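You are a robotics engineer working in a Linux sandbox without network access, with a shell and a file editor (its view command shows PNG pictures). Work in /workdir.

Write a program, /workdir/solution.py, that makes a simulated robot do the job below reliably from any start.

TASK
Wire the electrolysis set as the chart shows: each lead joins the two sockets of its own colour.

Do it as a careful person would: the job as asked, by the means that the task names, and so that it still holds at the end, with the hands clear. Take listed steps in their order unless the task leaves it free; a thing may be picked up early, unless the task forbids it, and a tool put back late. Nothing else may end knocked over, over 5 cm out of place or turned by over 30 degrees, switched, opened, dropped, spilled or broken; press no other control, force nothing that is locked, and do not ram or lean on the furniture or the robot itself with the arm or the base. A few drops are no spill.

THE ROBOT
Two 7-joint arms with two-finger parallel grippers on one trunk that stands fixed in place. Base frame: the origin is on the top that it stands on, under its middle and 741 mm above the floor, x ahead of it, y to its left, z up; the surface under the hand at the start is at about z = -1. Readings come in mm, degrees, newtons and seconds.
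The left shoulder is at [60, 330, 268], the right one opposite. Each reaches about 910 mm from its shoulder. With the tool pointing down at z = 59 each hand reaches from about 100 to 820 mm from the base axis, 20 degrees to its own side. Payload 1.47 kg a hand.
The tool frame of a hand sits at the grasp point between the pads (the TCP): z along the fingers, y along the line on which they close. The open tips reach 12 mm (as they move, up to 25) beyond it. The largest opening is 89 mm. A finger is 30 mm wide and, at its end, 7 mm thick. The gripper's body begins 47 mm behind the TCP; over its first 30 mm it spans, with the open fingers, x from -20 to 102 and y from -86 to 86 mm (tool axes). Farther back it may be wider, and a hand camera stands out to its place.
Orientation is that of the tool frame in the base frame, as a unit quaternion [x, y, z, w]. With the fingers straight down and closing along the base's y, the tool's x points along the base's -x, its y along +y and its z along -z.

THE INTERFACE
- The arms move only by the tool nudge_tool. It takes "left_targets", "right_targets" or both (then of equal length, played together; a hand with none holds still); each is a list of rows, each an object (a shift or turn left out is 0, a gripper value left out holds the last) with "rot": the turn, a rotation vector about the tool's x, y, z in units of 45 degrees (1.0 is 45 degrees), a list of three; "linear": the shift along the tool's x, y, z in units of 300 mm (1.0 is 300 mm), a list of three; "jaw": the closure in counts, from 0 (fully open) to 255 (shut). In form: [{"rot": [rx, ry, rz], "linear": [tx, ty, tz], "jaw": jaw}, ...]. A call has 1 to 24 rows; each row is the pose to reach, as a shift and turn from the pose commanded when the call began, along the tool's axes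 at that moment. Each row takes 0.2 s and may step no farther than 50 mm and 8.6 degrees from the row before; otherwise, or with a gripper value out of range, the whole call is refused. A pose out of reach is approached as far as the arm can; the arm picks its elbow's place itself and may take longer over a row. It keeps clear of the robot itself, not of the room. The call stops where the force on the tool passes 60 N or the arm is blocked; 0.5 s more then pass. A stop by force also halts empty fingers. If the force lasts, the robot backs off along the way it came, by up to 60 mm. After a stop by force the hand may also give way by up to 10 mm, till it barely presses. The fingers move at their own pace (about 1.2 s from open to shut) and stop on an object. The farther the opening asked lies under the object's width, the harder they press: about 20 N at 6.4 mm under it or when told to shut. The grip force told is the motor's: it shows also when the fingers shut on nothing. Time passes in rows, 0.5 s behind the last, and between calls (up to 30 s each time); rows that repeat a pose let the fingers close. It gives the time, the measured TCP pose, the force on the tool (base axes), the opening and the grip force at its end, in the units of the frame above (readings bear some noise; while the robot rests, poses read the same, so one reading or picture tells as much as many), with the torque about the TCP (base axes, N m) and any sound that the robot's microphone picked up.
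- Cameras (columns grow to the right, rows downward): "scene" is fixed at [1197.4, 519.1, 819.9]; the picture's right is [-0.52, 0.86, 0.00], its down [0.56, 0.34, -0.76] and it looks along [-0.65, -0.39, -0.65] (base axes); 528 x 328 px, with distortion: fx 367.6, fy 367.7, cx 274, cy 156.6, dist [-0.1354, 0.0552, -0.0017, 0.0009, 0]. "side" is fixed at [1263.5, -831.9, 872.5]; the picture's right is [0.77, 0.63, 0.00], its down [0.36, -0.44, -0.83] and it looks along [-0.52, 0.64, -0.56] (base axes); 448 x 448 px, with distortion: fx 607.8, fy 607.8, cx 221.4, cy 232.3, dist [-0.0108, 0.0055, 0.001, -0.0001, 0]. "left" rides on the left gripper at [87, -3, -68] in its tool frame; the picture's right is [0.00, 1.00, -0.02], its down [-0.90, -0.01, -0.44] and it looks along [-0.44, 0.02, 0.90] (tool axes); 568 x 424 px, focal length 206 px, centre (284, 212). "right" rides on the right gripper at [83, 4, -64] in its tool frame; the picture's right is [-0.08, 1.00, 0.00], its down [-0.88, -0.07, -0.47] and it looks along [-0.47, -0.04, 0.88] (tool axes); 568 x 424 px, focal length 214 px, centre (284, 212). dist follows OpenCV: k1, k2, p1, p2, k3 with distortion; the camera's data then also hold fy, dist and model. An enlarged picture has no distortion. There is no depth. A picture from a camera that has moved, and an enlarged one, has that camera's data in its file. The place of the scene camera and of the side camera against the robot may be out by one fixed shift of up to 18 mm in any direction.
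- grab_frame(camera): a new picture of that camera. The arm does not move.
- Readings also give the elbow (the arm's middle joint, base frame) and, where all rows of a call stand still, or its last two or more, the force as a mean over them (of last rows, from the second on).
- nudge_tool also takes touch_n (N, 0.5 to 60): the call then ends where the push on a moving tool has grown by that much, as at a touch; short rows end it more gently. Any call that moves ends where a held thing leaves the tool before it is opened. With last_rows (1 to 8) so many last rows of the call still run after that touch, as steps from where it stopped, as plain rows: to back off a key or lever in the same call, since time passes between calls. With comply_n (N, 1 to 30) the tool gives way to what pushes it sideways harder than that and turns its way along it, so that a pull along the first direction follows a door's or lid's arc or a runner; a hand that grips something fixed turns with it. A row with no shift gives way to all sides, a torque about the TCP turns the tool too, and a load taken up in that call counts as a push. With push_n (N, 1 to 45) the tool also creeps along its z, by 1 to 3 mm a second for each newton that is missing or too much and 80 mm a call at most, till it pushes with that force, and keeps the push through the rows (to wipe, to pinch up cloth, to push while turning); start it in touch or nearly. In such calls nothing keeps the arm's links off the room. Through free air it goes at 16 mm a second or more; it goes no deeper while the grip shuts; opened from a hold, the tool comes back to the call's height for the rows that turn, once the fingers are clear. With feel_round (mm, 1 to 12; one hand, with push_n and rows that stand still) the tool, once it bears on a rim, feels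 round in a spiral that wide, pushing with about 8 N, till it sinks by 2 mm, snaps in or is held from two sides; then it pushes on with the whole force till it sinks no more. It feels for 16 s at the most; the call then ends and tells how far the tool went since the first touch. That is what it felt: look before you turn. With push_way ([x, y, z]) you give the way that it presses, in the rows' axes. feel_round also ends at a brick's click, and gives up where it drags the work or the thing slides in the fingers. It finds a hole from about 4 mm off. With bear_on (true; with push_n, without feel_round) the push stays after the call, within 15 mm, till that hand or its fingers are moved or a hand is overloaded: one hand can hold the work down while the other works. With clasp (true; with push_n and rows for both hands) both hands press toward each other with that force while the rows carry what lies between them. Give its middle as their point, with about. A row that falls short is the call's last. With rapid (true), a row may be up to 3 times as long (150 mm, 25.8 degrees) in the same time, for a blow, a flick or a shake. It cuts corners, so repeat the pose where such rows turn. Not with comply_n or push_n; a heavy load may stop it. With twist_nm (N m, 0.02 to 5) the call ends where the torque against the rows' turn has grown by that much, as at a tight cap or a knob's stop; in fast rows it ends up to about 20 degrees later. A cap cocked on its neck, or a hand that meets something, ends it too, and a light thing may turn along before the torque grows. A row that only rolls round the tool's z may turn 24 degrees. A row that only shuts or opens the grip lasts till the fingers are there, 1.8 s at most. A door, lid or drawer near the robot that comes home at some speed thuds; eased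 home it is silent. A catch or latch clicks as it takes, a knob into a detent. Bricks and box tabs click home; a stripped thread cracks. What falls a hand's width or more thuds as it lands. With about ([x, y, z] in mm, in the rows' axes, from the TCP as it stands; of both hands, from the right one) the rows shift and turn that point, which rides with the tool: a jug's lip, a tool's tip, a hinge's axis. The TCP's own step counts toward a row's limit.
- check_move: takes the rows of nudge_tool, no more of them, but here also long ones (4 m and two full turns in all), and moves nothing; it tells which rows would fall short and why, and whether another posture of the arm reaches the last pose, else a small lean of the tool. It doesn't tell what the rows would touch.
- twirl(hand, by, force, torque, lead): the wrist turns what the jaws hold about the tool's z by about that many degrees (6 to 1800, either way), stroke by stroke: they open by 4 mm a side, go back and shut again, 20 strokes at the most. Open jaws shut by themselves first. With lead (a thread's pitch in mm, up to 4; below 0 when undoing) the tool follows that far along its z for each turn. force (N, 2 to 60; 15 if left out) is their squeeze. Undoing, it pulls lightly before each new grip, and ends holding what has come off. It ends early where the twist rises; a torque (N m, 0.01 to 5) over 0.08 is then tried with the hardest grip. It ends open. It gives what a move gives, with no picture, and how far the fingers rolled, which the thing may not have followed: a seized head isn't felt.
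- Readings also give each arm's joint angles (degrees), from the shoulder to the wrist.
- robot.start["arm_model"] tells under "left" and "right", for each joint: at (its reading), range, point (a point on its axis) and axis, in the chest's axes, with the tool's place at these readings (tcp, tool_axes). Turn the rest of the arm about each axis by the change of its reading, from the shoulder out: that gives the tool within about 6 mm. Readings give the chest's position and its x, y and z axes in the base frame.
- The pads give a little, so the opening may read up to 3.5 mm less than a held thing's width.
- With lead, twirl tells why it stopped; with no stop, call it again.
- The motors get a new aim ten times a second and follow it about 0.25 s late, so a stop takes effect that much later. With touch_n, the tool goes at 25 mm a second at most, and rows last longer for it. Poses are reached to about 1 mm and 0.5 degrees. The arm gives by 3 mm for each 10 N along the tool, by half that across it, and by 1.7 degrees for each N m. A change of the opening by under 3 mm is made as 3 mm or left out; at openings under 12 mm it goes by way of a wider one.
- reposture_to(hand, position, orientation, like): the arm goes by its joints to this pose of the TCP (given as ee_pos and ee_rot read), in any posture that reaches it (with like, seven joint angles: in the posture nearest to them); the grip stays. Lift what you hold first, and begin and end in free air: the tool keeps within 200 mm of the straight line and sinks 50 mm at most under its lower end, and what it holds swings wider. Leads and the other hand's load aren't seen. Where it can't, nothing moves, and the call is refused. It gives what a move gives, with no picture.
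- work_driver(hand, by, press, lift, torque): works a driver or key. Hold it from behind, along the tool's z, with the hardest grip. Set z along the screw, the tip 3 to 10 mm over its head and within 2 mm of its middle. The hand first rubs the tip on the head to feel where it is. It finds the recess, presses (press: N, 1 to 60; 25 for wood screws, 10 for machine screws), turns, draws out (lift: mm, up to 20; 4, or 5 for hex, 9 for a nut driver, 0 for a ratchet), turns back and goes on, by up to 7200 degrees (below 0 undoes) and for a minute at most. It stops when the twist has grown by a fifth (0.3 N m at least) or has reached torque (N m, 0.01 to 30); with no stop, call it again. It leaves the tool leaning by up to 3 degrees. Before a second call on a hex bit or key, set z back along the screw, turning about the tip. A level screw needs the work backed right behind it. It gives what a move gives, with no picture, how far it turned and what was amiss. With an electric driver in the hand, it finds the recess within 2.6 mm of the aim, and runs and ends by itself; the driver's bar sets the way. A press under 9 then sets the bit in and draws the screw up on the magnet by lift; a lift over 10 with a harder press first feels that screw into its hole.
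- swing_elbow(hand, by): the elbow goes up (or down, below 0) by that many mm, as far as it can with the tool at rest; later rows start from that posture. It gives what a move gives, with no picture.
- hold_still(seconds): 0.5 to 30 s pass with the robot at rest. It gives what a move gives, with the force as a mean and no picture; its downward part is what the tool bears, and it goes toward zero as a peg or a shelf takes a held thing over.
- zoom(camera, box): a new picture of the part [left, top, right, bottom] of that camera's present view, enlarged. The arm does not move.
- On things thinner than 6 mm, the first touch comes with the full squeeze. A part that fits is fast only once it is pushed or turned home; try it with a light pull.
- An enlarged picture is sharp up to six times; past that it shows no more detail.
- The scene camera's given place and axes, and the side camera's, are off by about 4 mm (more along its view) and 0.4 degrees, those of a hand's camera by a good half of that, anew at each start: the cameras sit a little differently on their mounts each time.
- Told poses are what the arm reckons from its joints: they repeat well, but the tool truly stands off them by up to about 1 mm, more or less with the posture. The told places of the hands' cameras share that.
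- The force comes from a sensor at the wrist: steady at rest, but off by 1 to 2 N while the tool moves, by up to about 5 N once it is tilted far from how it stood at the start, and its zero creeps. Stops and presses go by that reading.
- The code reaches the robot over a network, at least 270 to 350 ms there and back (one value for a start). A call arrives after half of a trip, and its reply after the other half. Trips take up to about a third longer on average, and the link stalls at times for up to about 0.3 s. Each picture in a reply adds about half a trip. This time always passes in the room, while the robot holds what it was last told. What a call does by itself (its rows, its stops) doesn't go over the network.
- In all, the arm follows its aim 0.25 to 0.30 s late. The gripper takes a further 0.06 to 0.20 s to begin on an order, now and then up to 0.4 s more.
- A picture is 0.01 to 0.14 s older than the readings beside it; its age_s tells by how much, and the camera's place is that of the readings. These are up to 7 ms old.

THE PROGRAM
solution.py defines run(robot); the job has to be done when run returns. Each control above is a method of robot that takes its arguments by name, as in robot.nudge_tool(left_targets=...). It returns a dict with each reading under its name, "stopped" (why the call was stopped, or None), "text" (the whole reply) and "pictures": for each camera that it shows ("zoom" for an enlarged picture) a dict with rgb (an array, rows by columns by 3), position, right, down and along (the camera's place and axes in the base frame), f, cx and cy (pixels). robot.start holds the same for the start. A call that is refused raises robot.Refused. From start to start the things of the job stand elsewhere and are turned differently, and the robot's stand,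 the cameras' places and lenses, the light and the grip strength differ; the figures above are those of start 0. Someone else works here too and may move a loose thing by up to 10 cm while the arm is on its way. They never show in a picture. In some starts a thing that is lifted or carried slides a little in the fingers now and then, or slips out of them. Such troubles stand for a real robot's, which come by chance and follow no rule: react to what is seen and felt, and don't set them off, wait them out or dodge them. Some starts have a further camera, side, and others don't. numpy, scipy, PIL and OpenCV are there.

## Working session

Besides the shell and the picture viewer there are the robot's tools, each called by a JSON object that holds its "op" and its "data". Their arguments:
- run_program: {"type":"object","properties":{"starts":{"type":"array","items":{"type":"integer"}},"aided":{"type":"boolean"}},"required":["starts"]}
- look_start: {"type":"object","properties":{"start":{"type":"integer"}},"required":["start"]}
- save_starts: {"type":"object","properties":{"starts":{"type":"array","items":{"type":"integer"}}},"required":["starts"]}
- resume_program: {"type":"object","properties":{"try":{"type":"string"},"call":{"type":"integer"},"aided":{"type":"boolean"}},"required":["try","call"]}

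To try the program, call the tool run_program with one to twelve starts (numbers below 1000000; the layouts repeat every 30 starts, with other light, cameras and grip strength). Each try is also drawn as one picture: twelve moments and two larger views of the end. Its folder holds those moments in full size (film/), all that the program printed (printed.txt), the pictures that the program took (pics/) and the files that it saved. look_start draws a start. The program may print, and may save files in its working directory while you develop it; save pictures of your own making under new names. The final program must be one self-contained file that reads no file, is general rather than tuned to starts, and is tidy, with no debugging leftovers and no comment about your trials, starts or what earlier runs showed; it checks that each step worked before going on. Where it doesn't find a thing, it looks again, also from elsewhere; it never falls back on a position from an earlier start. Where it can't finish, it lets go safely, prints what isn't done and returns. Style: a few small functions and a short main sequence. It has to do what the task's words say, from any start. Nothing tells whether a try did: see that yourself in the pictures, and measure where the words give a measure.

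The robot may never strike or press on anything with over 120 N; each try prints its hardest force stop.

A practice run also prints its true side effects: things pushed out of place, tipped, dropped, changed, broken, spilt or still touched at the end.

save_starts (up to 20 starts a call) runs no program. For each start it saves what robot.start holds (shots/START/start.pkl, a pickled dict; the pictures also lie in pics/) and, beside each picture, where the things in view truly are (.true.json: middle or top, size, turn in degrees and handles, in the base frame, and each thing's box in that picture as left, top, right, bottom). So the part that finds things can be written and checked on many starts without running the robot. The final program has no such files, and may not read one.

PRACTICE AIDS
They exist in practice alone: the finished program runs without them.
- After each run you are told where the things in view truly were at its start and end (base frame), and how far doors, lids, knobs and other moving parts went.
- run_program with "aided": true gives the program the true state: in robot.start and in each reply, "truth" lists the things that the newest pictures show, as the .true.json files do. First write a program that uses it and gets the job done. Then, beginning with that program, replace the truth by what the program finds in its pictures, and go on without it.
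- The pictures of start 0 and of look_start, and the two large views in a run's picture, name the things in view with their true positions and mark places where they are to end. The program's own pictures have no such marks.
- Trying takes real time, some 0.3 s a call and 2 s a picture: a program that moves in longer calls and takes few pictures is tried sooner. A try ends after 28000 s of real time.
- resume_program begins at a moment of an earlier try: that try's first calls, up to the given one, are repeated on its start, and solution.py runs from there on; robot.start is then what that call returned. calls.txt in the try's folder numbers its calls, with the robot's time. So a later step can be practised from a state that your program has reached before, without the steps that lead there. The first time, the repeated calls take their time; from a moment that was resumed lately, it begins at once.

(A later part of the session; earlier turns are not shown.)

View /workdir/v/g.jpg

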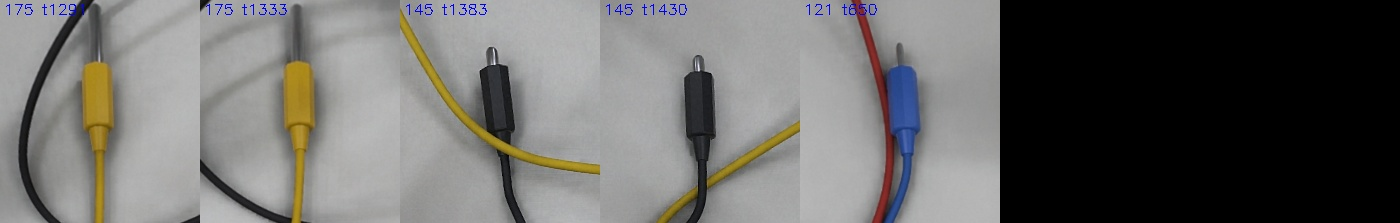

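```bash
cd /workdir && ls && wc -l src/*.py && cat src/d_work.py
```

```text
__pycache__
base.py
dev.py
ed.py
fin.sh
grid.py
kin.py
lg.sh
mk.sh
mont.py
mp.py
pics
runs
shots
sm.py
smoke.py
solution.py
src
src_v10
src_v11
src_v12
src_v13
src_v4
src_v5
src_v6
src_v7
src_v8
src_v9
start0
sv.py
t1.py
t10.py
t11.py
t12.py
t13.py
t14.py
t15.py
t16.py
t17.py
t18.py
t19.py
t2.py
t20.py
t21.py
t22.py
t23.py
t24.py
t25.py
t26.py
t27.py
t28.py
t29.py
t3.py
t30.py
t31.py
t4.py
t5.py
t6.py
t7.py
t8.py
t9.py
tr.py
util.py
v
  189 src/a_core.py
  215 src/b_vision.py
  152 src/c_bench.py
   40 src/collect.py
  622 src/d_work.py
   32 src/debug.py
   19 src/exp1.py
   14 src/exp2.py
   21 src/exp3.py
    1 src/exp4.py
   11 src/exp5.py
 1316 total


class Plug:
    """A plug on the table. Clutter is what lies in the fingers' way, and curl the side that its cable bends to.

    Its direction is counted on along the cable, so that a loop adds a full turn to it. A cable that has been handled
    may keep a bend that raises the pin; tilt is how far the fingers have to lean for that."""

    def __init__(self, bench, lead, score, place, direction):
        turn = bend(lead, (place - 22 * heading(direction) - bench.points[0, 0])[:2] / CELL, direction + 180)
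        self.place, self.direction = place, wrap(direction + turn) - turn
        ahead, aside = ((bench.points - place) @ heading(way) for way in (direction, direction - 90))
        fingers = (np.abs(ahead + 8) < 17) & (np.abs(np.abs(aside) - 15) < 4.5)
        cable = (lead > 0.5) & (apart(bench.points, place) < 220) & (bench.inside > 0)
        around = np.mean(bench.room[apart(bench.points, place) < 45] > 0)
        self.score = score - max(0, 0.5 - around) - 0.2 * (bench.clearance(place, np.inf) < 0)
        self.clutter = np.mean(bench.room[fingers] == 0) + max(0, 0.75 - self.score)
        self.curl, self.tilt = np.clip(turn / 90 + 0.6 * np.sign(aside[cable].sum()), -1, 1), 0
        if bench.laid and apart(place, bench.laid.place) < 45:
            self.curl, self.tilt = bench.laid.curl, bench.laid.tilt


def loose_lead(bench, colour):
    """The map of a lead outside the row of devices, and its plugs there; the surest first."""
    clearance = bench.clearance(bench.points, 85 if colour == "black" else 38)
    lead = bench.lead(colour) * (clearance > 0)
    on_table = ndimage.distance_transform_edt(bench.inside == 0) * CELL < 25
    found = spot_plugs(lead, bench.points, CELL, on_table & (clearance > 6))
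    found = [plug for plug in found if all(apart(plug[1], s.at(12)) > 25 for s in bench.pair(colour, True))]
    plugs = sorted((Plug(bench, lead, *plug) for plug in found[:6]), key=lambda plug: -plug.score)
    count = len(bench.pair(colour, False))
    return lead, [p for rank, p in enumerate(plugs) if p.score > (0.45 if rank < count else plugs[0].score - 0.1)]


def wrist_yaw(hand, place, yaw):
    """The nearest yaw that the wrist can take at this place."""
    middle = np.degrees(np.arctan2(*(place - hand.shoulder)[1::-1])) + 8 * (hand.side - 1)
    return middle + np.clip(wrap(yaw - middle), -160, 160)


def hover(bench, hand, place, yaw, width):
    bench.make_room(hand, place)
    above = pose([*place[:2], bench.table + 125], wrist_yaw(hand, place, yaw))
    clear = pose([*hand.aim[:2], max(above[2], hand.aim[2])], hand.aim[3])
    hand.go(clear, shifted(above, 35 * UP), above, width=width)


def touch_down(hand, place, yaw):
    """Lowers the fingers till they touch and holds them just above that; gives how high above the table it was."""
    station = pose([*place[:2], hand.table + FINGER_END], wrist_yaw(hand, place, yaw))
    above = shifted(station, 60 * UP) if hand.aim[2] > station[2] + 60 else shifted(hand.aim, 15 * UP)
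    hand.go(above, shifted(station, 20 * UP))
    hand.move(shifted(station, -6 * UP), step=2.5, touch_n=3)
    gap = max(hand.pose[2] - station[2], -0.5)
    hand.move(shifted(station, (gap + 1) * UP))
    return gap


def let_go(hand, width):
    hand.grip(width)
    hand.move(shifted(hand.aim, 30 * UP), step=10)


def look_down(hand, place):
    """Close maps of the leads round a place on the table, and their points."""
    points = patch(place, 85, 85, 0.5)
    rgb = hand.look(place, 2.6).sample(points)
    ground = ground_light(rgb, 0.5)
    return {colour: lead_map(rgb, colour, ground) for colour in PIN}, points


def find_grasp(hand, colour, near):
    """Where and at which yaw to grip the plug that lies near this place, and where leads lie round it."""
    leads, points = look_down(hand, near)
    found = spot_plugs(leads[colour], points, 0.5, apart(points, near) < 15)
    if not found:
        raise Trouble(f"the {colour} plug was not in its place")
    log('fine', *found[0])
    _, middle, direction = max(found, key=lambda plug: plug[0] - 0.02 * apart(plug[1], near))
    leads[colour] *= np.abs((points - middle) @ heading(direction + 90)) > 10.5
    return middle - 10.5 * heading(direction), direction + 180, points[np.max(list(leads.values()), 0) > 0.7]


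def landings(bench, place, yaw, things):
    """Distances along yaw from a grasp at which the fingers may come down between these things; the best first."""
    along, aside = (things - place) @ heading(yaw), np.abs((things - place) @ heading(yaw + 90))

    def safe(way):
        beyond = bench.cell(place - 80 * np.sign(way) * heading(yaw))
        return bench.clearance(place + way * heading(yaw)) > 52 and bench.inside.flat[beyond] > 0

    def cost(way):
        pushed_on = (aside < 7) & (along > way) & (along < -15)
        return np.sum((aside < 18.5) & (np.abs(along - way) < 20)) + 5 * np.sum(pushed_on) + abs(way)

    ways = [way for way in range(-52, 57, 4) if abs(way) > 20 and safe(way)]
    sweeps = sorted((min(group, key=cost) for _, group in itertools.groupby(ways, np.sign)), key=cost)
    covered = np.sum((aside < np.where(along < 3, 5, 2)) & (np.abs(along) < 17)) > 35
    return [0] * (not covered) + sweeps


def land(bench, hand, place, yaw, things, flip):
    """Brings the fingers down at a grasp, or else on the bare table before or behind it; gives how far off."""
    for landing in landings(bench, place, yaw, things):
        gap = touch_down(hand, place + landing * heading(yaw), yaw + flip)
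        if landing or gap > 2.2: log('NOTE land', landing, round(gap))
        if gap < (2.2 if landing else 5.5):
            return landing
    raise Trouble("there was no room for the fingers round a plug")


def sweep(hand, colour, place, yaw):
    """Slides the open fingers along the table to a grasp, and follows the plug if that shifts it."""
    for _ in range(3):
        hand.move(pose([*place[:2], hand.aim[2]], hand.aim[3]), step=4, touch_n=6)
        shift = (find_grasp(hand, colour, place - 8 * heading(yaw))[0] - place) @ heading(yaw)
        log('NOTE shift', round(shift))
        if -5 < shift < 1.5:
            return
        place = place + (shift + 2) * heading(yaw)


def pinch_plug(hand, colour):
    """Shuts the fingers on a plug, a little higher if a cable lies between them too."""
    hand.grip(0)
    if hand.width > 15.5:
        hand.grip(22)
        hand.move(shifted(hand.aim, 3.5 * UP))
        hand.grip(0)
    log('pinch', hand.name, hand.pose, 'gap', 0, 'width', hand.width)
    if not 11.5 < hand.width < 15.5:
        let_go(hand, 34)
        raise Trouble(f"the {colour} plug could not be gripped")


def pick(bench, hand, colour, plug, turn=0):
    """Takes a plug by its body, sweeping aside what is in the way.

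    The pin points away from the hand's camera, unless the other way round leaves more room for a turn to come."""
    usual, flipped = (wrist_yaw(hand, plug.place, plug.direction + way) for way in (180, 0))
    flip = 180 * (turn * flipped < turn * usual and bench.clearance(plug.place + 115 * heading(flipped)) > 10)
    hover(bench, hand, plug.place, plug.direction + 180 + flip, 22)
    place, yaw, things = find_grasp(hand, colour, plug.place)
    if land(bench, hand, place, yaw, things, flip):
        with contextlib.suppress(Trouble):
            sweep(hand, colour, place, yaw)
    if plug.tilt and not flip:
        hand.move(pose(hand.aim[:3] + np.radians(plug.tilt) * (30 * heading(yaw) + 12 * UP), hand.aim[3], plug.tilt))
    pinch_plug(hand, colour)


def carry(bench, hand, goal):
    """Lifts what the hand holds and takes it to the goal, giving way if its cable catches on something."""
    bench.make_room(hand, goal)
    start, height = hand.aim.copy(), min(goal[2], hand.table + 110)
    if not hand.move(shifted(start, max(0, height - start[2]) * UP), goal, step=22, touch_n=3):
        back = start - hand.aim
        hand.move(hand.aim + back * 25 / max(25, np.linalg.norm(back[:3])))
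        raise Trouble("a lead caught on something or slipped out of the fingers")


def grip_deeper(bench, hand, colour):
    """Takes a plug that is held by its top only to the bare table and grips it anew there."""
    spot = bench.free_spot([hand], hand.aim[:3], 35, slack(bench, colour)) + 10 * heading(hand.aim[3])
    station = pose([*spot[:2], hand.table + FINGER_END + 1], hand.aim[3])
    carry(bench, hand, shifted(station, 25 * UP))
    hand.move(shifted(station, 4 * UP), step=4, touch_n=3)
    hand.grip(18)
    hand.move(station, touch_n=3)
    log('NOTE deeper', spot[:2].round())
    pinch_plug(hand, colour)


def fly_over(bench, hand, socket, waiting, curl):
    """Lifts a free lead clear of the others and lowers it so that its far plug lies ready for the second socket."""
    second = next(s for s in bench.pair(socket.colour, False) if s is not socket)
    overhang, toward = 40 * heading(socket.yaw), np.sign(curl + 0.3 * np.sign(second.place[1] - socket.place[1]))
    allowed = slack(bench, socket.colour) & (apart(bench.points, waiting[:3] - 100 * heading(socket.yaw)) < 275)
    allowed &= apart(bench.points - overhang, hand.shoulder) < HIGH_REACH
    handy = np.any([h.reaches(bench.points + overhang) for h in bench.hands if serves(bench, h, second)], 0)
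    merit = allowed * (3 + 0.3 * handy + np.minimum((bench.points[..., 1] - waiting[1]) * toward, 150) / 300)
    spot = bench.free_spot([], waiting[:3] + overhang + 230 * toward * heading(socket.yaw + 90), 50, merit)
    log('tail', spot[:2].round(), curl)
    carry(bench, hand, hand.within(pose([*hand.aim[:2], hand.table + HANG], hand.aim[3])))
    bench.make_room(hand, min(spot, waiting, key=lambda place: place[1] * hand.side))
    above = pose(spot - overhang + HANG * UP, socket.yaw)
    hand.go(hand.within(above), step=18)
    hand.go(*(hand.within(shifted(above, -drop * UP)) for drop in (50, 110)), waiting, step=18)


def lay_down(bench, hand, spot, yaw):
    """Sets down what the hand holds, at this spot or as far toward it as it gets."""
    try:
        carry(bench, hand, pose(spot + 70 * UP, yaw))
    finally:
        hand.move(pose([*hand.aim[:2], hand.table + FINGER_END + 3], hand.aim[3]), step=8, touch_n=4)
        let_go(hand, 89 if bench.clearance(hand.aim[:3]) > 80 else 34)


def pinned(bench, colour):
    """Whether both ends of a lead run toward the board and are not seen to meet: its bend lies under it."""
    parts = ndimage.label(ndimage.binary_dilation(bench.lead(colour) > 0.5, iterations=3))[0]
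    ends = {parts.flat[bench.cell(plug.place)] for plug in loose_lead(bench, colour)[1][:2]
            if bench.clearance(plug.place - 190 * heading(plug.direction)) < 42}
    return len(ends) == 2


def hold_board(bench, hand, near):
    """Presses the shut fingers against the board's front edge, as close to this place as the hand can work."""
    socket = min(bench.sockets[1:-1], key=lambda s: (not hand.reaches(s.at(60)), apart(s.place, near)))
    station, out = pose([*socket.at(60)[:2], bench.table + FINGER_END + 1.5], socket.yaw), heading(socket.yaw)
    hand.go(shifted(station, 130 * UP), shifted(station, 20 * UP), width=0)
    hand.move(station, step=4, touch_n=3)
    if not hand.move(shifted(hand.aim, -32 * out), step=2, touch_n=4):
        hand.move(shifted(hand.aim, -20 * out), step=5)


def peel(bench, colour, plug, most):
    """Pulls a lead from under the board, first forward and then sideways; True once it is slack."""
    hand = min(bench.hands, key=lambda h: apart(plug.place, h.shoulder))
    holder = bench.other(hand)
    pick(bench, hand, colour, plug)
    start, rest = shifted(hand.aim, 18 * UP), hand.force
    try:
        hold_board(bench, holder, plug.place)
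        for step in range(17):
            goal = hand.within(shifted(start, 22 * step * heading((5 + 4 * step) * hand.side)))
            hand.move(goal, goal, step=5)
            pull = np.linalg.norm(hand.force - rest)
            log('NOTE', round(pull))
            if step > 4 and pull < 3.5 or pull > most:
                break
        return pull < 3.5 and hand.width > 11.5
    finally:
        holder.move(shifted(holder.pose, 12 * heading(holder.aim[3])), step=8)
        bench.withdraw([holder])
        near = 0.7 * hand.aim[:3] + 0.3 * plug.place
        lay_down(bench, hand, bench.free_spot([hand], near, 25, slack(bench, colour)), hand.aim[3])


def side_views(hand, viewer):
    """Pictures of the held plug at three heights, in its hand's tool frame."""
    views = []
    for lift in (0, 12, 12):
        if lift:
            hand.move(shifted(hand.aim, lift * (UP + 0.4 * heading(hand.aim[3]))))
        views.append(viewer.look(hand.pose[:3] + axes(hand.pose).apply([-15, 0, 15]), 6).in_tool_frame(hand.pose))
        views[-1].eye -= finger_shift(views[-1], hand.width)
    return views


def tip_off(hand, rest):
    """Points the pin down, draws it out from under a cable that hangs on it and comes back over that."""
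    out = heading(rest[3])
    tipped = pose(rest[:3] + 25 * out + 24 * UP, rest[3], -55)
    way_back = shifted(rest, 35 * out + 50 * UP), shifted(rest, 40 * UP), rest
    if not hand.move(tipped, shifted(tipped, 30 * out + 15 * UP), step=4, touch_n=3):
        hand.move(rest, step=10)
        raise Trouble("a cable was caught in the fingers")
    hand.go(*way_back)


def inspect(hand, viewer, colour, plug):
    """The held plug's tip in the tool frame and the tool's pitch that makes it level, seen by the other hand."""
    rest, aside = hand.aim.copy(), np.array([0, viewer.side, 0])
    spot = rest[:3] + 190 * heading(rest[3] + 90 * viewer.side) + 10 * UP
    while not viewer.reaches(spot + 45 * aside) and apart(spot, rest[:3]) < 400:
        spot += 10 * heading(rest[3] + 90 * viewer.side)
    station = pose(spot, rest[3] + 90 * viewer.side, 20)
    viewer.go(shifted(station, 50 * aside + 90 * UP), station, width=70)
    score, shoulder, pitch, covered = fit_held_plug(side_views(hand, viewer), colour)
    if covered > 1.5 and score > 2.4:
        log('NOTE covered', covered)
        tip_off(hand, rest)
        score, shoulder, pitch, covered = fit_held_plug(side_views(hand, viewer), colour)
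    log('held', covered, score, shoulder, pitch)
    lean = np.clip(-pitch, max(-11, 1.7 * (shoulder[0] + 16)), 13)
    firm = -30 < shoulder[0] < -17.8 and shoulder[2] + 0.3 * pitch < 22.7
< truncated lines 356-393 >
...urn mouth


def push(hand, holder, socket, mouth, entered=False):
    """Pushes in short steps till the plug snaps in or will not go on; gives the depth that it got to.

    The arms give under load, so the holder's aim is advanced to keep it in its place."""
    out, stand, rest = heading(socket.yaw), holder.pose.copy(), hand.force
    for _ in range(40):
        force, off, given = hand.force - rest, mouth - hand.pose, stand - holder.pose
        depth = (off - given)[:3] @ out
        log('push', force @ out, depth, off[:3] @ heading(socket.yaw + 90), off[2], force, holder.force, given[0], hand.width, hand.snapped)
        entered, tipping = entered or depth > ENTERED[socket.colour], abs(off[2]) > 4.5
        if hand.snapped or tipping or force @ out > (44 if entered else 11) or depth > PIN[socket.colour] + 2.5:
            break
        aside = 0.6 * off[:3] if force @ out < 1 else 0.15 * force
        goal = shifted(hand.aim, np.clip(aside - aside @ out * out, -1, 1) - (4 if entered else 2.5) * out)
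        goal[2] += 0.5 * min(0, off[2] + 1)
        goal[3:] += 0.7 * off[3:]
        counter = {holder: [holder.aim + 0.85 * given]} if force @ out < 26 else {}
        if not travel({hand: [goal, goal], **counter}, step=2.2):
            break
        holder.read(hand.reply)
    back = (stand - holder.pose)[:3] @ out * out
    travel({h: [shifted(h.pose, back)] for h in (hand, holder)}, step=6)
    log('eased', hand.force - rest, (mouth - hand.pose)[:3] @ heading(socket.yaw + 90), (mouth - hand.pose)[2], holder.force)
    return depth


def enter(hand, holder, socket, tip, pitch):
    """Pushes the pin in till it snaps or holds against a light pull, trying round the aim if it meets the rim."""
    out = heading(socket.yaw)
    for offset in ((0, 0), (0, -1.4), (0, 1.4), (1.3, 0), (-1.3, 0)):
        mouth = line_up(hand, socket, tip, pitch, offset)
        depth = push(hand, holder, socket, mouth)
        if hand.snapped or not hand.move(shifted(hand.aim, (depth + 5) * out), step=1.5, touch_n=2.5):
            if depth <= ENTERED[socket.colour]:
                push(hand, holder, socket, mouth, entered=True)
            return mouth
        if depth > ENTERED[socket.colour]:
            break
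    raise Trouble(f"the {socket.colour} plug did not find its hole")


def grip_anew(hand, mouth, depth):
    """Slides the fingers along a plug that sticks in its socket, to this depth past the mouth pose."""
    out = heading(mouth[3])
    goal = shifted(hand.aim, ((mouth - hand.pose)[:3] @ out - depth) * out + (mouth[2] - hand.aim[2]) * UP)
    hand.grip(20)
    hand.move(goal, step=5, touch_n=5)
    hand.grip(0)


def press_home(hand, holder, socket, mouth):
    """Pushes on a plug that jammed or slid in the fingers before it was home: from behind, and with a new grip."""
    for back in (27, 9, 27):
        if not hand.snapped:
            grip_anew(hand, mouth, PIN[socket.colour] - back)
            log('NOTE boot', hand.width)
            start = shifted(hand.pose, (PIN[socket.colour] - 9) * heading(socket.yaw))
            if hand.width > 5:
                push(hand, holder, socket, start, entered=True)


def pull_out(hand, socket, mouth):
    """Takes a plug that will not go home by its body again and pulls lightly; True if it came out."""
    grip_anew(hand, mouth, PIN[socket.colour] - 7)
    log('NOTE pull', hand.width)
    return hand.move(shifted(hand.aim, 40 * heading(socket.yaw)), step=3, touch_n=4) and hand.width > 11.5


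def plug_in(bench, hand, socket, plug):
    holder = bench.other(hand)
    waiting = pose(socket.at(100, 0, 45), socket.yaw, 10)
    if hand.pose[2] > hand.table + FINGER_END + 3.7:
        grip_deeper(bench, hand, socket.colour)
    if bench.pair(socket.colour, True):
        carry(bench, hand, shifted(waiting, 30 * UP))
        hand.go(waiting, step=15)
    else:
        fly_over(bench, hand, socket, waiting, plug.curl)
    try:
        tip, pitch = inspect(hand, holder, socket.colour, plug)
        back_up(bench, holder, socket)
        hand.snapped = False
        mouth = enter(hand, holder, socket, tip, pitch)
        press_home(hand, holder, socket, mouth)
        if not hand.snapped and pull_out(hand, socket, mouth):
            raise Trouble(f"the {socket.colour} plug did not go home")
        socket.wired, socket.home = True, hand.snapped
        let_go(hand, 22)
    finally:
        travel({hand: [waiting], holder: [shifted(holder.aim, -5 * heading(socket.yaw))]}, step=25)
        if not socket.wired:
            bench.withdraw([holder])


def slack(bench, colour, length=300):
    """The places before the board to which a lead can be taken, held this far from its wired end."""
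    allowed = (bench.clearance(bench.points, np.inf) > 95) & (bench.inside > 35)
    for socket in bench.pair(colour, True):
        allowed &= apart(bench.points, socket.at(45)) < length - 45
    return allowed


def cable_run(bench, colour, lead, plugs):
    """For each cell, about how much cable lies between it and the lead's other end than the one that is wanted."""
    if plugs:
        return 260 - 1.3 * apart(bench.points, plugs[0].place - 50 * heading(plugs[0].direction))
    for socket in bench.pair(colour, True):
        way = 45 + way_along(ndimage.maximum_filter(lead, 7) > 0.4, apart(bench.points, socket.at(30)) < 20)
        return np.clip(way, apart(bench.points, socket.place), 260)
    return 260 - np.minimum(bench.inside, bench.clearance(bench.points)) / 2


def cable_grasp(bench, colour, lead, plugs):
    """A free stretch of cable near a lead's loose plug: its place, direction and distance from the wired end."""
    cable = (ndimage.gaussian_filter(lead, 1) > 0.35) & (bench.clearance(bench.points) > 60) & (bench.inside > 0)
    parts = ndimage.label(cable, np.ones((3, 3)))[0]
    sizes = np.bincount(parts.ravel(), (cable & (bench.inside > 20)).ravel())
    cable &= (sizes[parts] >= 0.3 * sizes.max()) & np.any([hand.reaches(bench.points) for hand in bench.hands], 0)
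    for plug in plugs:
        cable &= apart(bench.points, plug.place) > 42
    if not cable.any():
        raise Trouble(f"the {colour} lead was not found")
    others = (bench.room == 0) & (ndimage.maximum_filter(lead, 5) < 0.3)
    merit = -ndimage.uniform_filter(800.0 * (bench.room == 0) + 2000 * others, int(40 / CELL))
    way = cable_run(bench, colour, lead, plugs)
    best = np.where(cable, merit + 2 * way, -np.inf).argmax()
    place = bench.points.reshape(-1, 3)[best]
    near = bench.points[cable & (apart(bench.points, place) < 18)]
    direction = np.linalg.svd(near - near.mean(0))[2][0]
    return place, np.degrees(np.arctan(direction[1] / (direction[0] + 1e-9))), way.flat[best]


def pinch_cable(bench, hand, colour, place, yaw):
    hover(bench, hand, place, yaw, 26)
    leads, points = look_down(hand, place)
    place = points.reshape(-1, 3)[np.argmax(ndimage.gaussian_filter(leads[colour], 3) - apart(points, place) / 35)]
    touch_down(hand, place, yaw)
    hand.grip(0)
    log('pinch', hand.name, hand.pose, 'gap', 0, 'width', hand.width)
    if hand.width < 1:
        let_go(hand, 34)
        raise Trouble(f"the {colour} cable could not be gripped")


def draw_out(bench, colour, lead, plugs):
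    """Draws a lead into the open by its cable, where no plug of it can be taken. A hanging end is hoisted first."""
    place, yaw, length = cable_grasp(bench, colour, lead, plugs)
    anchors, way = [socket.at(80) for socket in bench.pair(colour, True)], apart(bench.points, place)
    hand = min(bench.hands, key=lambda h: (not h.reaches(place), apart(np.mean([place, *anchors], 0), h.shoulder)))
    hanging = not plugs and bench.inside.flat[bench.cell(place)] < 90
    merit = (np.minimum(way, 200) + 2 * bench.inside) / 100 if hanging else way > 80
    spot = bench.free_spot([hand], place, 75, slack(bench, colour, length - 15) * merit)
    log('DRAW', colour, hand.name, place, yaw, length, spot, hanging)
    pinch_cable(bench, hand, colour, place, yaw)
    if hanging:
        sideways = 75 * np.sign(spot[1] - place[1])
        hand.move(pose([*anchors, spot][0] + (length - 70) * UP, sideways), step=22, touch_n=3)
    lay_down(bench, hand, spot, hand.aim[3])


def unwinding(bench, hand, plug, socket):
    """The turn that a plug needs first, where the wrist's own way round would wind a tight loop into its cable."""
    span = sum(socket.place[1] - wired.place[1] for wired in bench.pair(socket.colour, True))
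    yaw = plug.direction - 180 * np.sign(span)
    return -0.8 * yaw if abs(span) > 150 and abs(wrist_yaw(hand, plug.place, yaw) - yaw) > 8 else 0


def serves(bench, hand, socket):
    """Whether this hand can push a plug into the socket while the other one holds the device."""
    return (bench.sockets.index(socket) - 3) * hand.side > -2 and hand.reaches(socket.at(143, -25 * hand.side))


def choose(bench, plugs, sockets):
    """The best (plug, hand, socket), or None. The far plug should fall toward its socket and clear of wired leads."""
    def cost(option):
        plug, hand, socket = option
        way = apart(plug.place, socket.place) / 500 - (plug.place[1] + socket.place[1]) * hand.side / 1000
        onward = sum(np.sign(other.place[1] - socket.place[1]) for other in sockets)
        crowd = sum(max(0, 110 - apart(s.place, socket.at(0, 230 * onward))) for s in bench.sockets if s.wired) / 80
        return 3 * (not serves(bench, hand, socket)) + 5 * plug.clutter + way + crowd - 0.7 * onward * plug.curl

    options = [(plug, hand, socket) for plug, hand, socket in itertools.product(plugs, bench.hands, sockets)
               if hand.reaches(plug.place - [10, 0, 0]) and bench.clearance(plug.place) > 50]
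    return min(options, key=cost, default=None)


def advance(bench, colour, missed):
    """One step of work on a lead: a plug goes into a socket, or to where the right hand for that reaches it."""
    lead, plugs = loose_lead(bench, colour)
    for p in plugs: log('plug', colour, p.score, p.place, p.direction, 'clutter', p.clutter)
    untried = [plug for plug in plugs if all(apart(plug.place, place) > 20 for place in missed)]
    choice = choose(bench, untried, bench.pair(colour, False))
    if choice is None or len(missed) > 2:
        missed.clear()
        return draw_out(bench, colour, lead, plugs)
    plug, hand, socket = choice
    turn = unwinding(bench, hand, plug, socket)
    direct = serves(bench, hand, socket) and not turn
    log('PLAN', colour, hand.name, bench.sockets.index(socket), plug.place, direct)
    if direct:
        bench.measure(hand, socket)
    missed.append(plug.place)
    if turn: log('NOTE unwind', round(turn))
    pick(bench, hand, colour, plug, turn)
    hands = [hand] if serves(bench, hand, socket) else bench.hands
    spot = bench.free_spot(hands, socket.at(130), 40, slack(bench, colour))
    try:
        if direct:
            plug_in(bench, hand, socket, plug)
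        elif not bench.pair(colour, True):
            fly_over(bench, hand, socket, pose(spot + [-20, 100 * hand.side, 110], socket.yaw), hand.side)
            plug.tilt = 5
    finally:
        if 2 < hand.width < 17:
            bench.laid, plug.place = plug, spot
            lay_down(bench, hand, spot, np.clip(hand.aim[3] + turn, -125, 125) if turn else socket.yaw)
    missed.clear()


def attempt(step, *things):
    """Whether a step worked out."""
    try:
        return step(*things) in (None, True)
    except Trouble as trouble:
        log('TROUBLE', trouble)
        print("Setback:", trouble)
        return False


def get_ready(bench):
    """Calibrates the hands and finds the sockets, from other places if need be."""
    travel({hand: [pose([480, 300 * hand.side, 300], hand.aim[3])] for hand in bench.hands})
    for dx, dy in LOOKOUTS:
        if attempt(bench.survey, (dx, dy)) and attempt(bench.calibrate, np.array([600, 3 * dy, 0])):
            if any(attempt(bench.find_sockets, x) for x in (590, 630, 555)):
                return
    raise Trouble("the table or the sockets were not found")


def release(bench, colour):
    """Frees a lead that the board stands on, by its outer and its inner plug in turn."""
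    for end, most in zip((max, min, max, min), (23, 28, 34, 40)):
        plugs = loose_lead(bench, colour)[1][:2]
        if plugs: log('PLAN', colour, 'free', 9, end(plugs, key=lambda plug: plug.place[0]).place, True)
        free = plugs and attempt(peel, bench, colour, end(plugs, key=lambda plug: plug.place[0]), most)
        bench.survey()
        attempt(bench.find_sockets, 590)
        if free:
            return


def wire(bench, colour):
    """Works on a lead till both its plugs are in; after a mishap the table is looked at from elsewhere."""
    missed, mishaps = [], 0
    for _ in range(STEPS):
        if DB['t'] > 1600: return
        if not bench.pair(colour, False):
            return
        worked = attempt(bench.survey, LOOKOUTS[mishaps % len(LOOKOUTS)]) and attempt(advance, bench, colour, missed)
        mishaps = 0 if worked else mishaps + 1
        if not all(socket.home for socket in bench.pair(colour, True)):
            attempt(review, bench)


def plugged(bench, socket):
    """From 0 to 1: how much of a plug's back end the survey's pictures show before this socket."""
    points = grid(socket.place, heading(socket.yaw), heading(socket.yaw + 90), np.arange(22, 34), np.arange(-40, 41))
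    seen = [lead_map(view.sample(points), socket.colour, 0.8 * np.median(view.rgb)).mean(0) for view in bench.views]
    return ndimage.uniform_filter1d(seen, 4).max()


def review(bench):
    """Marks the sockets whose plugs none of several surveys shows. One that had snapped in needs a loose plug too."""
    doubted = [socket for socket in bench.sockets if socket.wired]
    for lookout in LOOKOUTS:
        bench.survey(lookout)
        log('NOTE plugged', *[round(float(plugged(bench, s)), 1) for s in bench.sockets])
        doubted = [socket for socket in doubted if plugged(bench, socket) < 0.5]
        if not doubted:
            return
    for socket in doubted:
        loose = any(p.score > 0.7 and bench.clearance(p.place) > 50 for p in loose_lead(bench, socket.colour)[1])
        socket.wired, socket.home = socket.home and not loose, False


def run(robot):
    bench = Bench(robot)
    try:
        get_ready(bench)
        for colour in PIN:
            if pinned(bench, colour):
                release(bench, colour)
        for _ in range(2):
            if not all(socket.wired for socket in bench.sockets):
                for colour in PIN:
                    wire(bench, colour)
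                review(bench)
    except (Trouble, robot.Refused) as trouble:
        print("Stopped:", trouble)
        bench.withdraw(bench.hands)
    undone = [colour for colour in PIN if sum(socket.home for socket in bench.pair(colour, True)) < 2]
    print("Not plugged home at both ends: " + ", ".join(undone) if undone else "All four leads are plugged in.")
```

```bash
cd /workdir && cat src/a_core.py src/c_bench.py
```

```text
"""Wires the electrolysis set: each lead is plugged into the two sockets of its own colour.

The hand cameras find the sockets and plugs. One hand takes a plug, the other looks at how it sits in the fingers
and then holds the device from behind while the plug is pushed in till it snaps. Units: mm, degrees, newtons.
"""
import contextlib
import itertools

import cv2
import numpy as np
from scipy import ndimage
from scipy.optimize import least_squares
from scipy.spatial.transform import Rotation

UP = np.array([0.0, 0.0, 1.0])
PAD_FRONT, PAD_END = 14.2, 11.2
FINGER_END, OPEN_FINGER_END, SCREWS = 25.2, 12.6, 2.6
DISC_RADIUS, SOCKET_HEIGHT, DEVICE_DEPTH = 11.0, 41.5, 94.0
CELL = 1.25
REACH, HIGH_REACH, HANG = 700.0, 625.0, 395.0
ARM, WRIST_BACK, WRIST_UP = 628.0, 76.0, 247.0
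POSTURE = [10, -7, 0, 112, 0, 66, 10]
LOOKOUTS = [(0, 0), (0, 70), (-30, -70)]
STEPS = 10
PIN = {"black": 10.0, "red": 14.0, "blue": 14.0, "yellow": 30.0}
ENTERED = {"black": 3.5, "red": 6.0, "blue": 6.0, "yellow": 10.0}
PIN_RADIUS = {"black": 2.5, "red": 1.5, "blue": 1.5, "yellow": 2.9}


class Trouble(Exception):
    """A step did not work out."""


def wrap(degrees):
    return (degrees + 180.0) % 360.0 - 180.0


def heading(degrees):
    """Level unit vector at this angle from the base's x."""
    return np.array([np.cos(np.radians(degrees)), np.sin(np.radians(degrees)), 0.0])


def apart(places, other):
    """Distance seen from above."""
    return np.linalg.norm((places - other)[..., :2], axis=-1)


def at_height(eye, place, height):
    """The point at this height on the line of sight to a place."""
    return eye + (place - eye) * (height - eye[2]) / (place[2] - eye[2])


def pose(place, yaw, pitch=0.0, roll=0.0):
    """Tool pose. At zero angles the fingers point down and the hand's camera is on the +x side."""
    return np.array([*place, yaw, pitch, roll], float)


def shifted(p, by):
    return p + [*by, 0, 0, 0]


def axes(p):
    return Rotation.from_euler("ZYX", [p[3], p[4], p[5] + 180.0], degrees=True)


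class Picture:
    """A hand camera's picture with its place (eye) and axes (columns: right, down, along)."""

    def __init__(self, data, cast=1.0):
        self.rgb = (np.asarray(data["rgb"]) / cast).astype(np.float32)
        self.f, self.centre = data["f"], np.array([data["cx"], data["cy"]])
        self.size = np.array(self.rgb.shape[1::-1])
        self.eye = np.array(data["position"], float)
        self.frame = np.array([data["right"], data["down"], data["along"]]).T

    def project(self, points):
        seen = (np.asarray(points) - self.eye) @ self.frame
        return self.centre + self.f * seen[..., :2] / np.maximum(seen[..., 2:], 1.0)

    def sample(self, points, image=None):
        """The image's values at a grid of points in space; NaN outside the picture."""
        at = (self.project(points) - 0.5).astype(np.float32)
        return cv2.remap(self.rgb if image is None else image, at, None, cv2.INTER_LINEAR, borderValue=[np.nan] * 3)

    def in_tool_frame(self, p):
        inward = axes(p).inv()
        self.eye, self.frame = inward.apply(self.eye - p[:3]), inward.as_matrix() @ self.frame
        return self


class Hand:
    """One arm with its gripper and camera; aim is the pose that it was last told."""

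    def __init__(self, robot, name):
        self.robot, self.name, self.snapped = robot, name, False
        self.side = 1 if name == "left" else -1
        self.shoulder = np.array([60.0, 330.0 * self.side, 268.0])
        self.aim = pose([0, 0, 0], self.side * robot.start[name + "_joint angles"][6])
        self.read(robot.start)
        self.aim = self.pose.copy()
        self.lens = robot.start["pictures"].get(name) or robot.grab_frame(camera=name)["pictures"][name]
        mount = Picture(self.lens).in_tool_frame(self.pose)
        self.eye, self.frame = mount.eye, mount.frame
        self.eye_error, self.cast, self.table = np.zeros(3), np.ones(3), None

    def read(self, reply):
        self.reply = reply
        yaw, pitch, roll = Rotation.from_quat(reply[self.name + "_ee_rot"]).as_euler("ZYX", degrees=True)
        self.pose = pose(reply[self.name + "_ee_pos"], self.aim[3] + wrap(yaw - self.aim[3]), pitch, wrap(roll - 180))
        self.force = np.array(reply[self.name + "_force"], float)
        self.width, self.joints = reply[self.name + "_grip_width"], reply[self.name + "_joint angles"]
        self.snapped |= "snap" in reply["text"].partition("heard")[2]

    def path(self, stations, step):
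        """Poses, one for each row, on straight lines through the stations."""
        poses, last = [], self.aim
        for station in stations:
            way = station - last
            count = int(np.ceil(max(1, np.linalg.norm(way[:3]) / step, np.linalg.norm(way[3:]) / 8)))
            poses += [last + way * k / count for k in range(1, count + 1)]
            last = station
        return poses

    def rows(self, poses, width):
        inward = axes(self.aim).inv()
        jaw = {} if width is None else {"jaw": int(round(255 * (1 - width / 89.0)))}
        return [{"linear": (inward.apply(p[:3] - self.aim[:3]) / 300).tolist(),
                 "rot": ((inward * axes(p)).as_rotvec(degrees=True) / 45).tolist(), **jaw} for p in poses]

    def arrive(self, reply, aim):
        self.aim = aim.copy()
        self.read(reply)
        if reply["stopped"] or f"{self.name} hand out of reach" in reply["text"]:
            self.aim = self.pose.copy()

    def move(self, *stations, **options):
        return travel({self: stations}, **options)

    def go(self, *stations, **options):
        """A move through free air, which has to get to its end."""
        self.move(*stations, **options)
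        if np.abs(self.pose - stations[-1]).max() > 12:
            raise Trouble(f"the {self.name} hand did not get to its place")
        self.aim = (self.aim + self.pose) / 2

    def grip(self, width):
        self.move(self.aim, self.aim, width=width)

    def straighten(self):
        """Undoes the twist that the upper arm gathers from move to move; the tool stays in its place."""
        if abs(self.joints[2]) > 14:
            goal = {"position": self.aim[:3].tolist(), "orientation": axes(self.aim).as_quat().tolist()}
            with contextlib.suppress(self.robot.Refused):
                self.arrive(self.robot.reposture_to(hand=self.name, like=POSTURE, **goal), self.aim)

    def look(self, at, times):
        """An enlarged picture of the part of the view round a point."""
        turn, view = axes(self.pose), Picture(self.lens)
        view.eye, view.frame = self.pose[:3] + turn.apply(self.eye), turn.as_matrix() @ self.frame
        half = view.size / times / 2
        middle = np.clip(view.project(at), half, view.size - half)
        box = [int(round(v)) for v in (*(middle - half), *(middle + half))]
        view = Picture(self.robot.zoom(camera=self.name, box=box)["pictures"]["zoom"], self.cast)
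        view.eye += turn.apply(self.eye_error)
        return view

    def reaches(self, places):
        return apart(places, self.shoulder) < REACH

    def within(self, p):
        """The pose, drawn toward the shoulder if the arm does not reach that far at its height."""
        outward = (p[:3] - self.shoulder) * [1, 1, 0]
        reach = WRIST_BACK + np.sqrt(ARM ** 2 - (p[2] + WRIST_UP - self.shoulder[2]) ** 2)
        return shifted(p, outward * min(0, reach / np.linalg.norm(outward) - 1))


def travel(routes, step=45.0, width=None, **options):
    """Takes each hand through its stations, all at the same time; False if that was stopped."""
    paths = {hand: hand.path(stations, step) for hand, stations in routes.items()}
    length = max(map(len, paths.values()), default=0)
    for first in range(0, length, 20):
        parts = {hand: (path + path[-1:] * (length - len(path)))[first:first + 20] for hand, path in paths.items()}
        rows = {hand.name + "_targets": hand.rows(part, width) for hand, part in parts.items()}
        reply = next(iter(routes)).robot.nudge_tool(**rows, **options)
        for hand, part in parts.items():
            hand.arrive(reply, part[-1])
        if reply["stopped"]:
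            return False
    return True


class Socket:
    def __init__(self, colour, place, yaw):
        self.colour, self.place, self.yaw = colour, place, yaw
        self.radius, self.wired, self.home = DISC_RADIUS, False, False

    def at(self, out=0.0, left=0.0, up=0.0):
        return self.place + out * heading(self.yaw) + left * heading(self.yaw + 90) + up * UP


def best_two(rated):
    chosen = []
    for score, place in sorted(rated, key=lambda item: -item[0]):
        if score > 0.1 and all(apart(place, other) > 50 for other in chosen):
            chosen.append(place)
    if len(chosen) < 2:
        raise Trouble("not all sockets were found")
    return chosen[:2]


class Bench:
    """The two hands and what they know of the table; laid is the plug that was last set down."""

    def __init__(self, robot):
        self.hands = [Hand(robot, "left"), Hand(robot, "right")]
        self.table, self.sockets, self.laid = -5.0, [], None

    def other(self, hand):
        return self.hands[hand is self.hands[0]]

    def pair(self, colour, wired):
        """Those of a colour's sockets that are wired, or those that are not."""
        return [socket for socket in self.sockets if socket.colour == colour and socket.wired == wired]

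    def withdraw(self, hands, shift=(0, 0)):
        """Lifts the hands and takes them to where they overlook the table."""
        goals = {h: [pose([535 + shift[0], 260 * h.side - 30 + shift[1], 310], 0, -8)] for h in hands}
        travel({h: [h.within(shifted(h.aim, (190 - h.aim[2]) * UP))] for h in hands if h.aim[2] < 180})
        if travel(goals, width=89):
            for hand in hands:
                hand.straighten()

    def make_room(self, hand, place):
        """Takes the idle hand out of the way of this one."""
        idle = self.other(hand)
        lack = 290 - (idle.aim[1] - place[1]) * idle.side
        if lack > 0:
            idle.move(shifted(idle.aim, [0, (lack + 20) * idle.side, 0]))

    def survey(self, shift=(0, 0)):
        """Maps the table from above with both hands' cameras."""
        self.withdraw(self.hands, shift)
        if min(hand.pose[2] for hand in self.hands) < 290:
            raise Trouble("a hand did not get to where it overlooks the table")
        self.points = patch(np.array([590, -20, self.table + 7]), 230, 640, CELL)
        self.views, maps = [], []
        for hand in self.hands:
            self.views.append(hand.look(hand.pose[:3] + [165, 0, -310], 1.3))
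            seen = self.views[-1].sample(self.points)
            cast = np.nanmedian(seen / (seen.mean(-1, keepdims=True) + 0.1), (0, 1))
            hand.cast = hand.cast * cast
            maps.append(seen / cast / np.nanmedian(seen) * 160)
        left = np.isnan(maps[1]) | (np.isfinite(maps[0]) & (self.points[..., 1:2] > shift[1] - 30))
        self.map = np.nan_to_num(np.where(left, *maps))
        smooth = cv2.medianBlur(self.map.astype(np.float32), 3)
        bare = (smooth.min(-1) > 85) & (smooth.min(-1) > 0.85 * smooth.max(-1))
        self.room = inner_distance(bare)
        self.inside = inner_distance(hull(self.room > 15)) + 15 * hull(self.room > 15)

    def lead(self, colour):
        return lead_map(self.map, colour, ground_light(self.map, CELL))

    def cell(self, place):
        """The flat index of the map's cell at a place."""
        return apart(self.points, place).argmin()

    def clearance(self, places, ends=38):
        """How far places lie outside the row of devices, seen from above."""
        first, last = self.sockets[0].place, self.sockets[-1].place
        along = (last - first) / np.linalg.norm(last - first)
        beyond = np.abs((places - (first + last) / 2) @ along) - apart(last, first) / 2 - ends
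        return np.maximum((places - first) @ np.cross(along, UP), beyond)

    def free_spot(self, hands, near, room, allowed=True):
        """A bare place on the table that these hands reach."""
        merit = np.minimum(self.room, room) - 0.1 * apart(self.points, near) + 200 * allowed
        merit += sum(1000 * hand.reaches(self.points + [25, 0, 0]) for hand in hands)
        return np.array([*self.points.reshape(-1, 3)[merit.argmax(), :2], self.table])

    def calibrate(self, near):
        """Finds each camera's true place from the pads, and the table's height by touch."""
        for hand in self.hands:
            spot, yaw = self.free_spot([hand], near, 100), 70 * hand.side
            self.make_room(hand, spot)
            hand.go(pose(spot + 170 * UP, yaw), pose(spot + 35 * UP, yaw), width=89)
            view = hand.look(hand.pose[:3] - 12 * UP, 2).in_tool_frame(hand.pose)
            error = eye_from_pads(view, hand.width) - view.eye
            if np.linalg.norm(error) > 15:
                raise Trouble("the pads were not seen clearly")
            hand.eye_error = hand.eye_error + error
            if hand.move(pose(spot - 10 * UP, yaw), step=3, touch_n=3):
                raise Trouble("the table was not felt")
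            self.table = hand.table = hand.pose[2] - OPEN_FINGER_END
            log('calibrated', error, self.table)
            self.withdraw([hand])

    def find_sockets(self, x):
        """The two sockets of each colour, seen from this far ahead. They lie in one row."""
        seen = {colour: [] for colour in PIN}
        for ys in ((280, -90), (90, -280)):
            travel({hand: [pose([x, y, self.table + 200], 0, 12)] for hand, y in zip(self.hands, ys)})
            for hand, y in zip(self.hands, ys):
                near = np.array([465, y, self.table + SOCKET_HEIGHT])
                view = hand.look(near, 2)
                for colour in PIN:
                    seen[colour] += spot_sockets(view, colour, near, 0, 130, 190)
        row = np.array(best_two(seen["yellow"]) + best_two(seen["blue"]))
        line, sockets = np.polyfit(row[:, 1], row[:, 0], 1), []
        for colour in PIN:
            rated = [(score - 0.005 * abs(p[0] - np.polyval(line, p[1])), p) for score, p in seen[colour]]
            sockets += [Socket(colour, p, -np.degrees(np.arctan(line[0]))) for p in best_two(rated)]
        self.sockets = sorted(sockets, key=lambda socket: socket.place[1])
        log('sockets', *[f'{s.colour[:3]}{s.place[:2].round()}' for s in self.sockets])

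    def measure(self, hand, socket):
        """Measures a socket closely from two sides. Its size tells its height more surely than the two views do."""
        views, places = [], []
        self.make_room(hand, socket.place)
        way_in = [pose(socket.at(70, 50 * hand.side, 130), socket.yaw, 15)]
        for left in (50 * hand.side, -50 * hand.side):
            hand.go(*way_in, pose(socket.at(60, left, 50), socket.yaw, 18), width=0)
            way_in = []
            views.append(hand.look(socket.place, 3.5))
            found = spot_sockets(views[-1], socket.colour, socket.place, socket.yaw, 30, 30)
            if not found or found[0][0] < 0.12:
                self.seek(hand, socket)
                raise Trouble(f"a {socket.colour} socket was not in its place")
            places.append(found[0][1])
        place, socket.yaw, socket.radius = fit_socket(views, places, socket.yaw)
        rise = np.clip(0.85 * (hand.table + SOCKET_HEIGHT * socket.radius / DISC_RADIUS - place[2]), -3, 3)
        socket.place = at_height((views[0].eye + views[1].eye) / 2, place, place[2] + rise)
        log('socket', socket.place, socket.yaw, socket.radius, 0, found[0][0], rise)

    def seek(self, hand, socket):
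        """Looks from farther off for a socket that has moved."""
        hand.move(pose(socket.at(110, 0, 160), socket.yaw, 12))
        others = np.array([s.place for s in self.sockets if s is not socket])
        found = spot_sockets(hand.look(socket.place, 1.8), socket.colour, socket.place, socket.yaw, 110, 110)
        rated = [(score - 0.001 * apart(p, socket.place), p) for score, p in found if apart(others, p).min() > 30]
        if rated:
            socket.place = max(rated, key=lambda item: item[0])[1]
```

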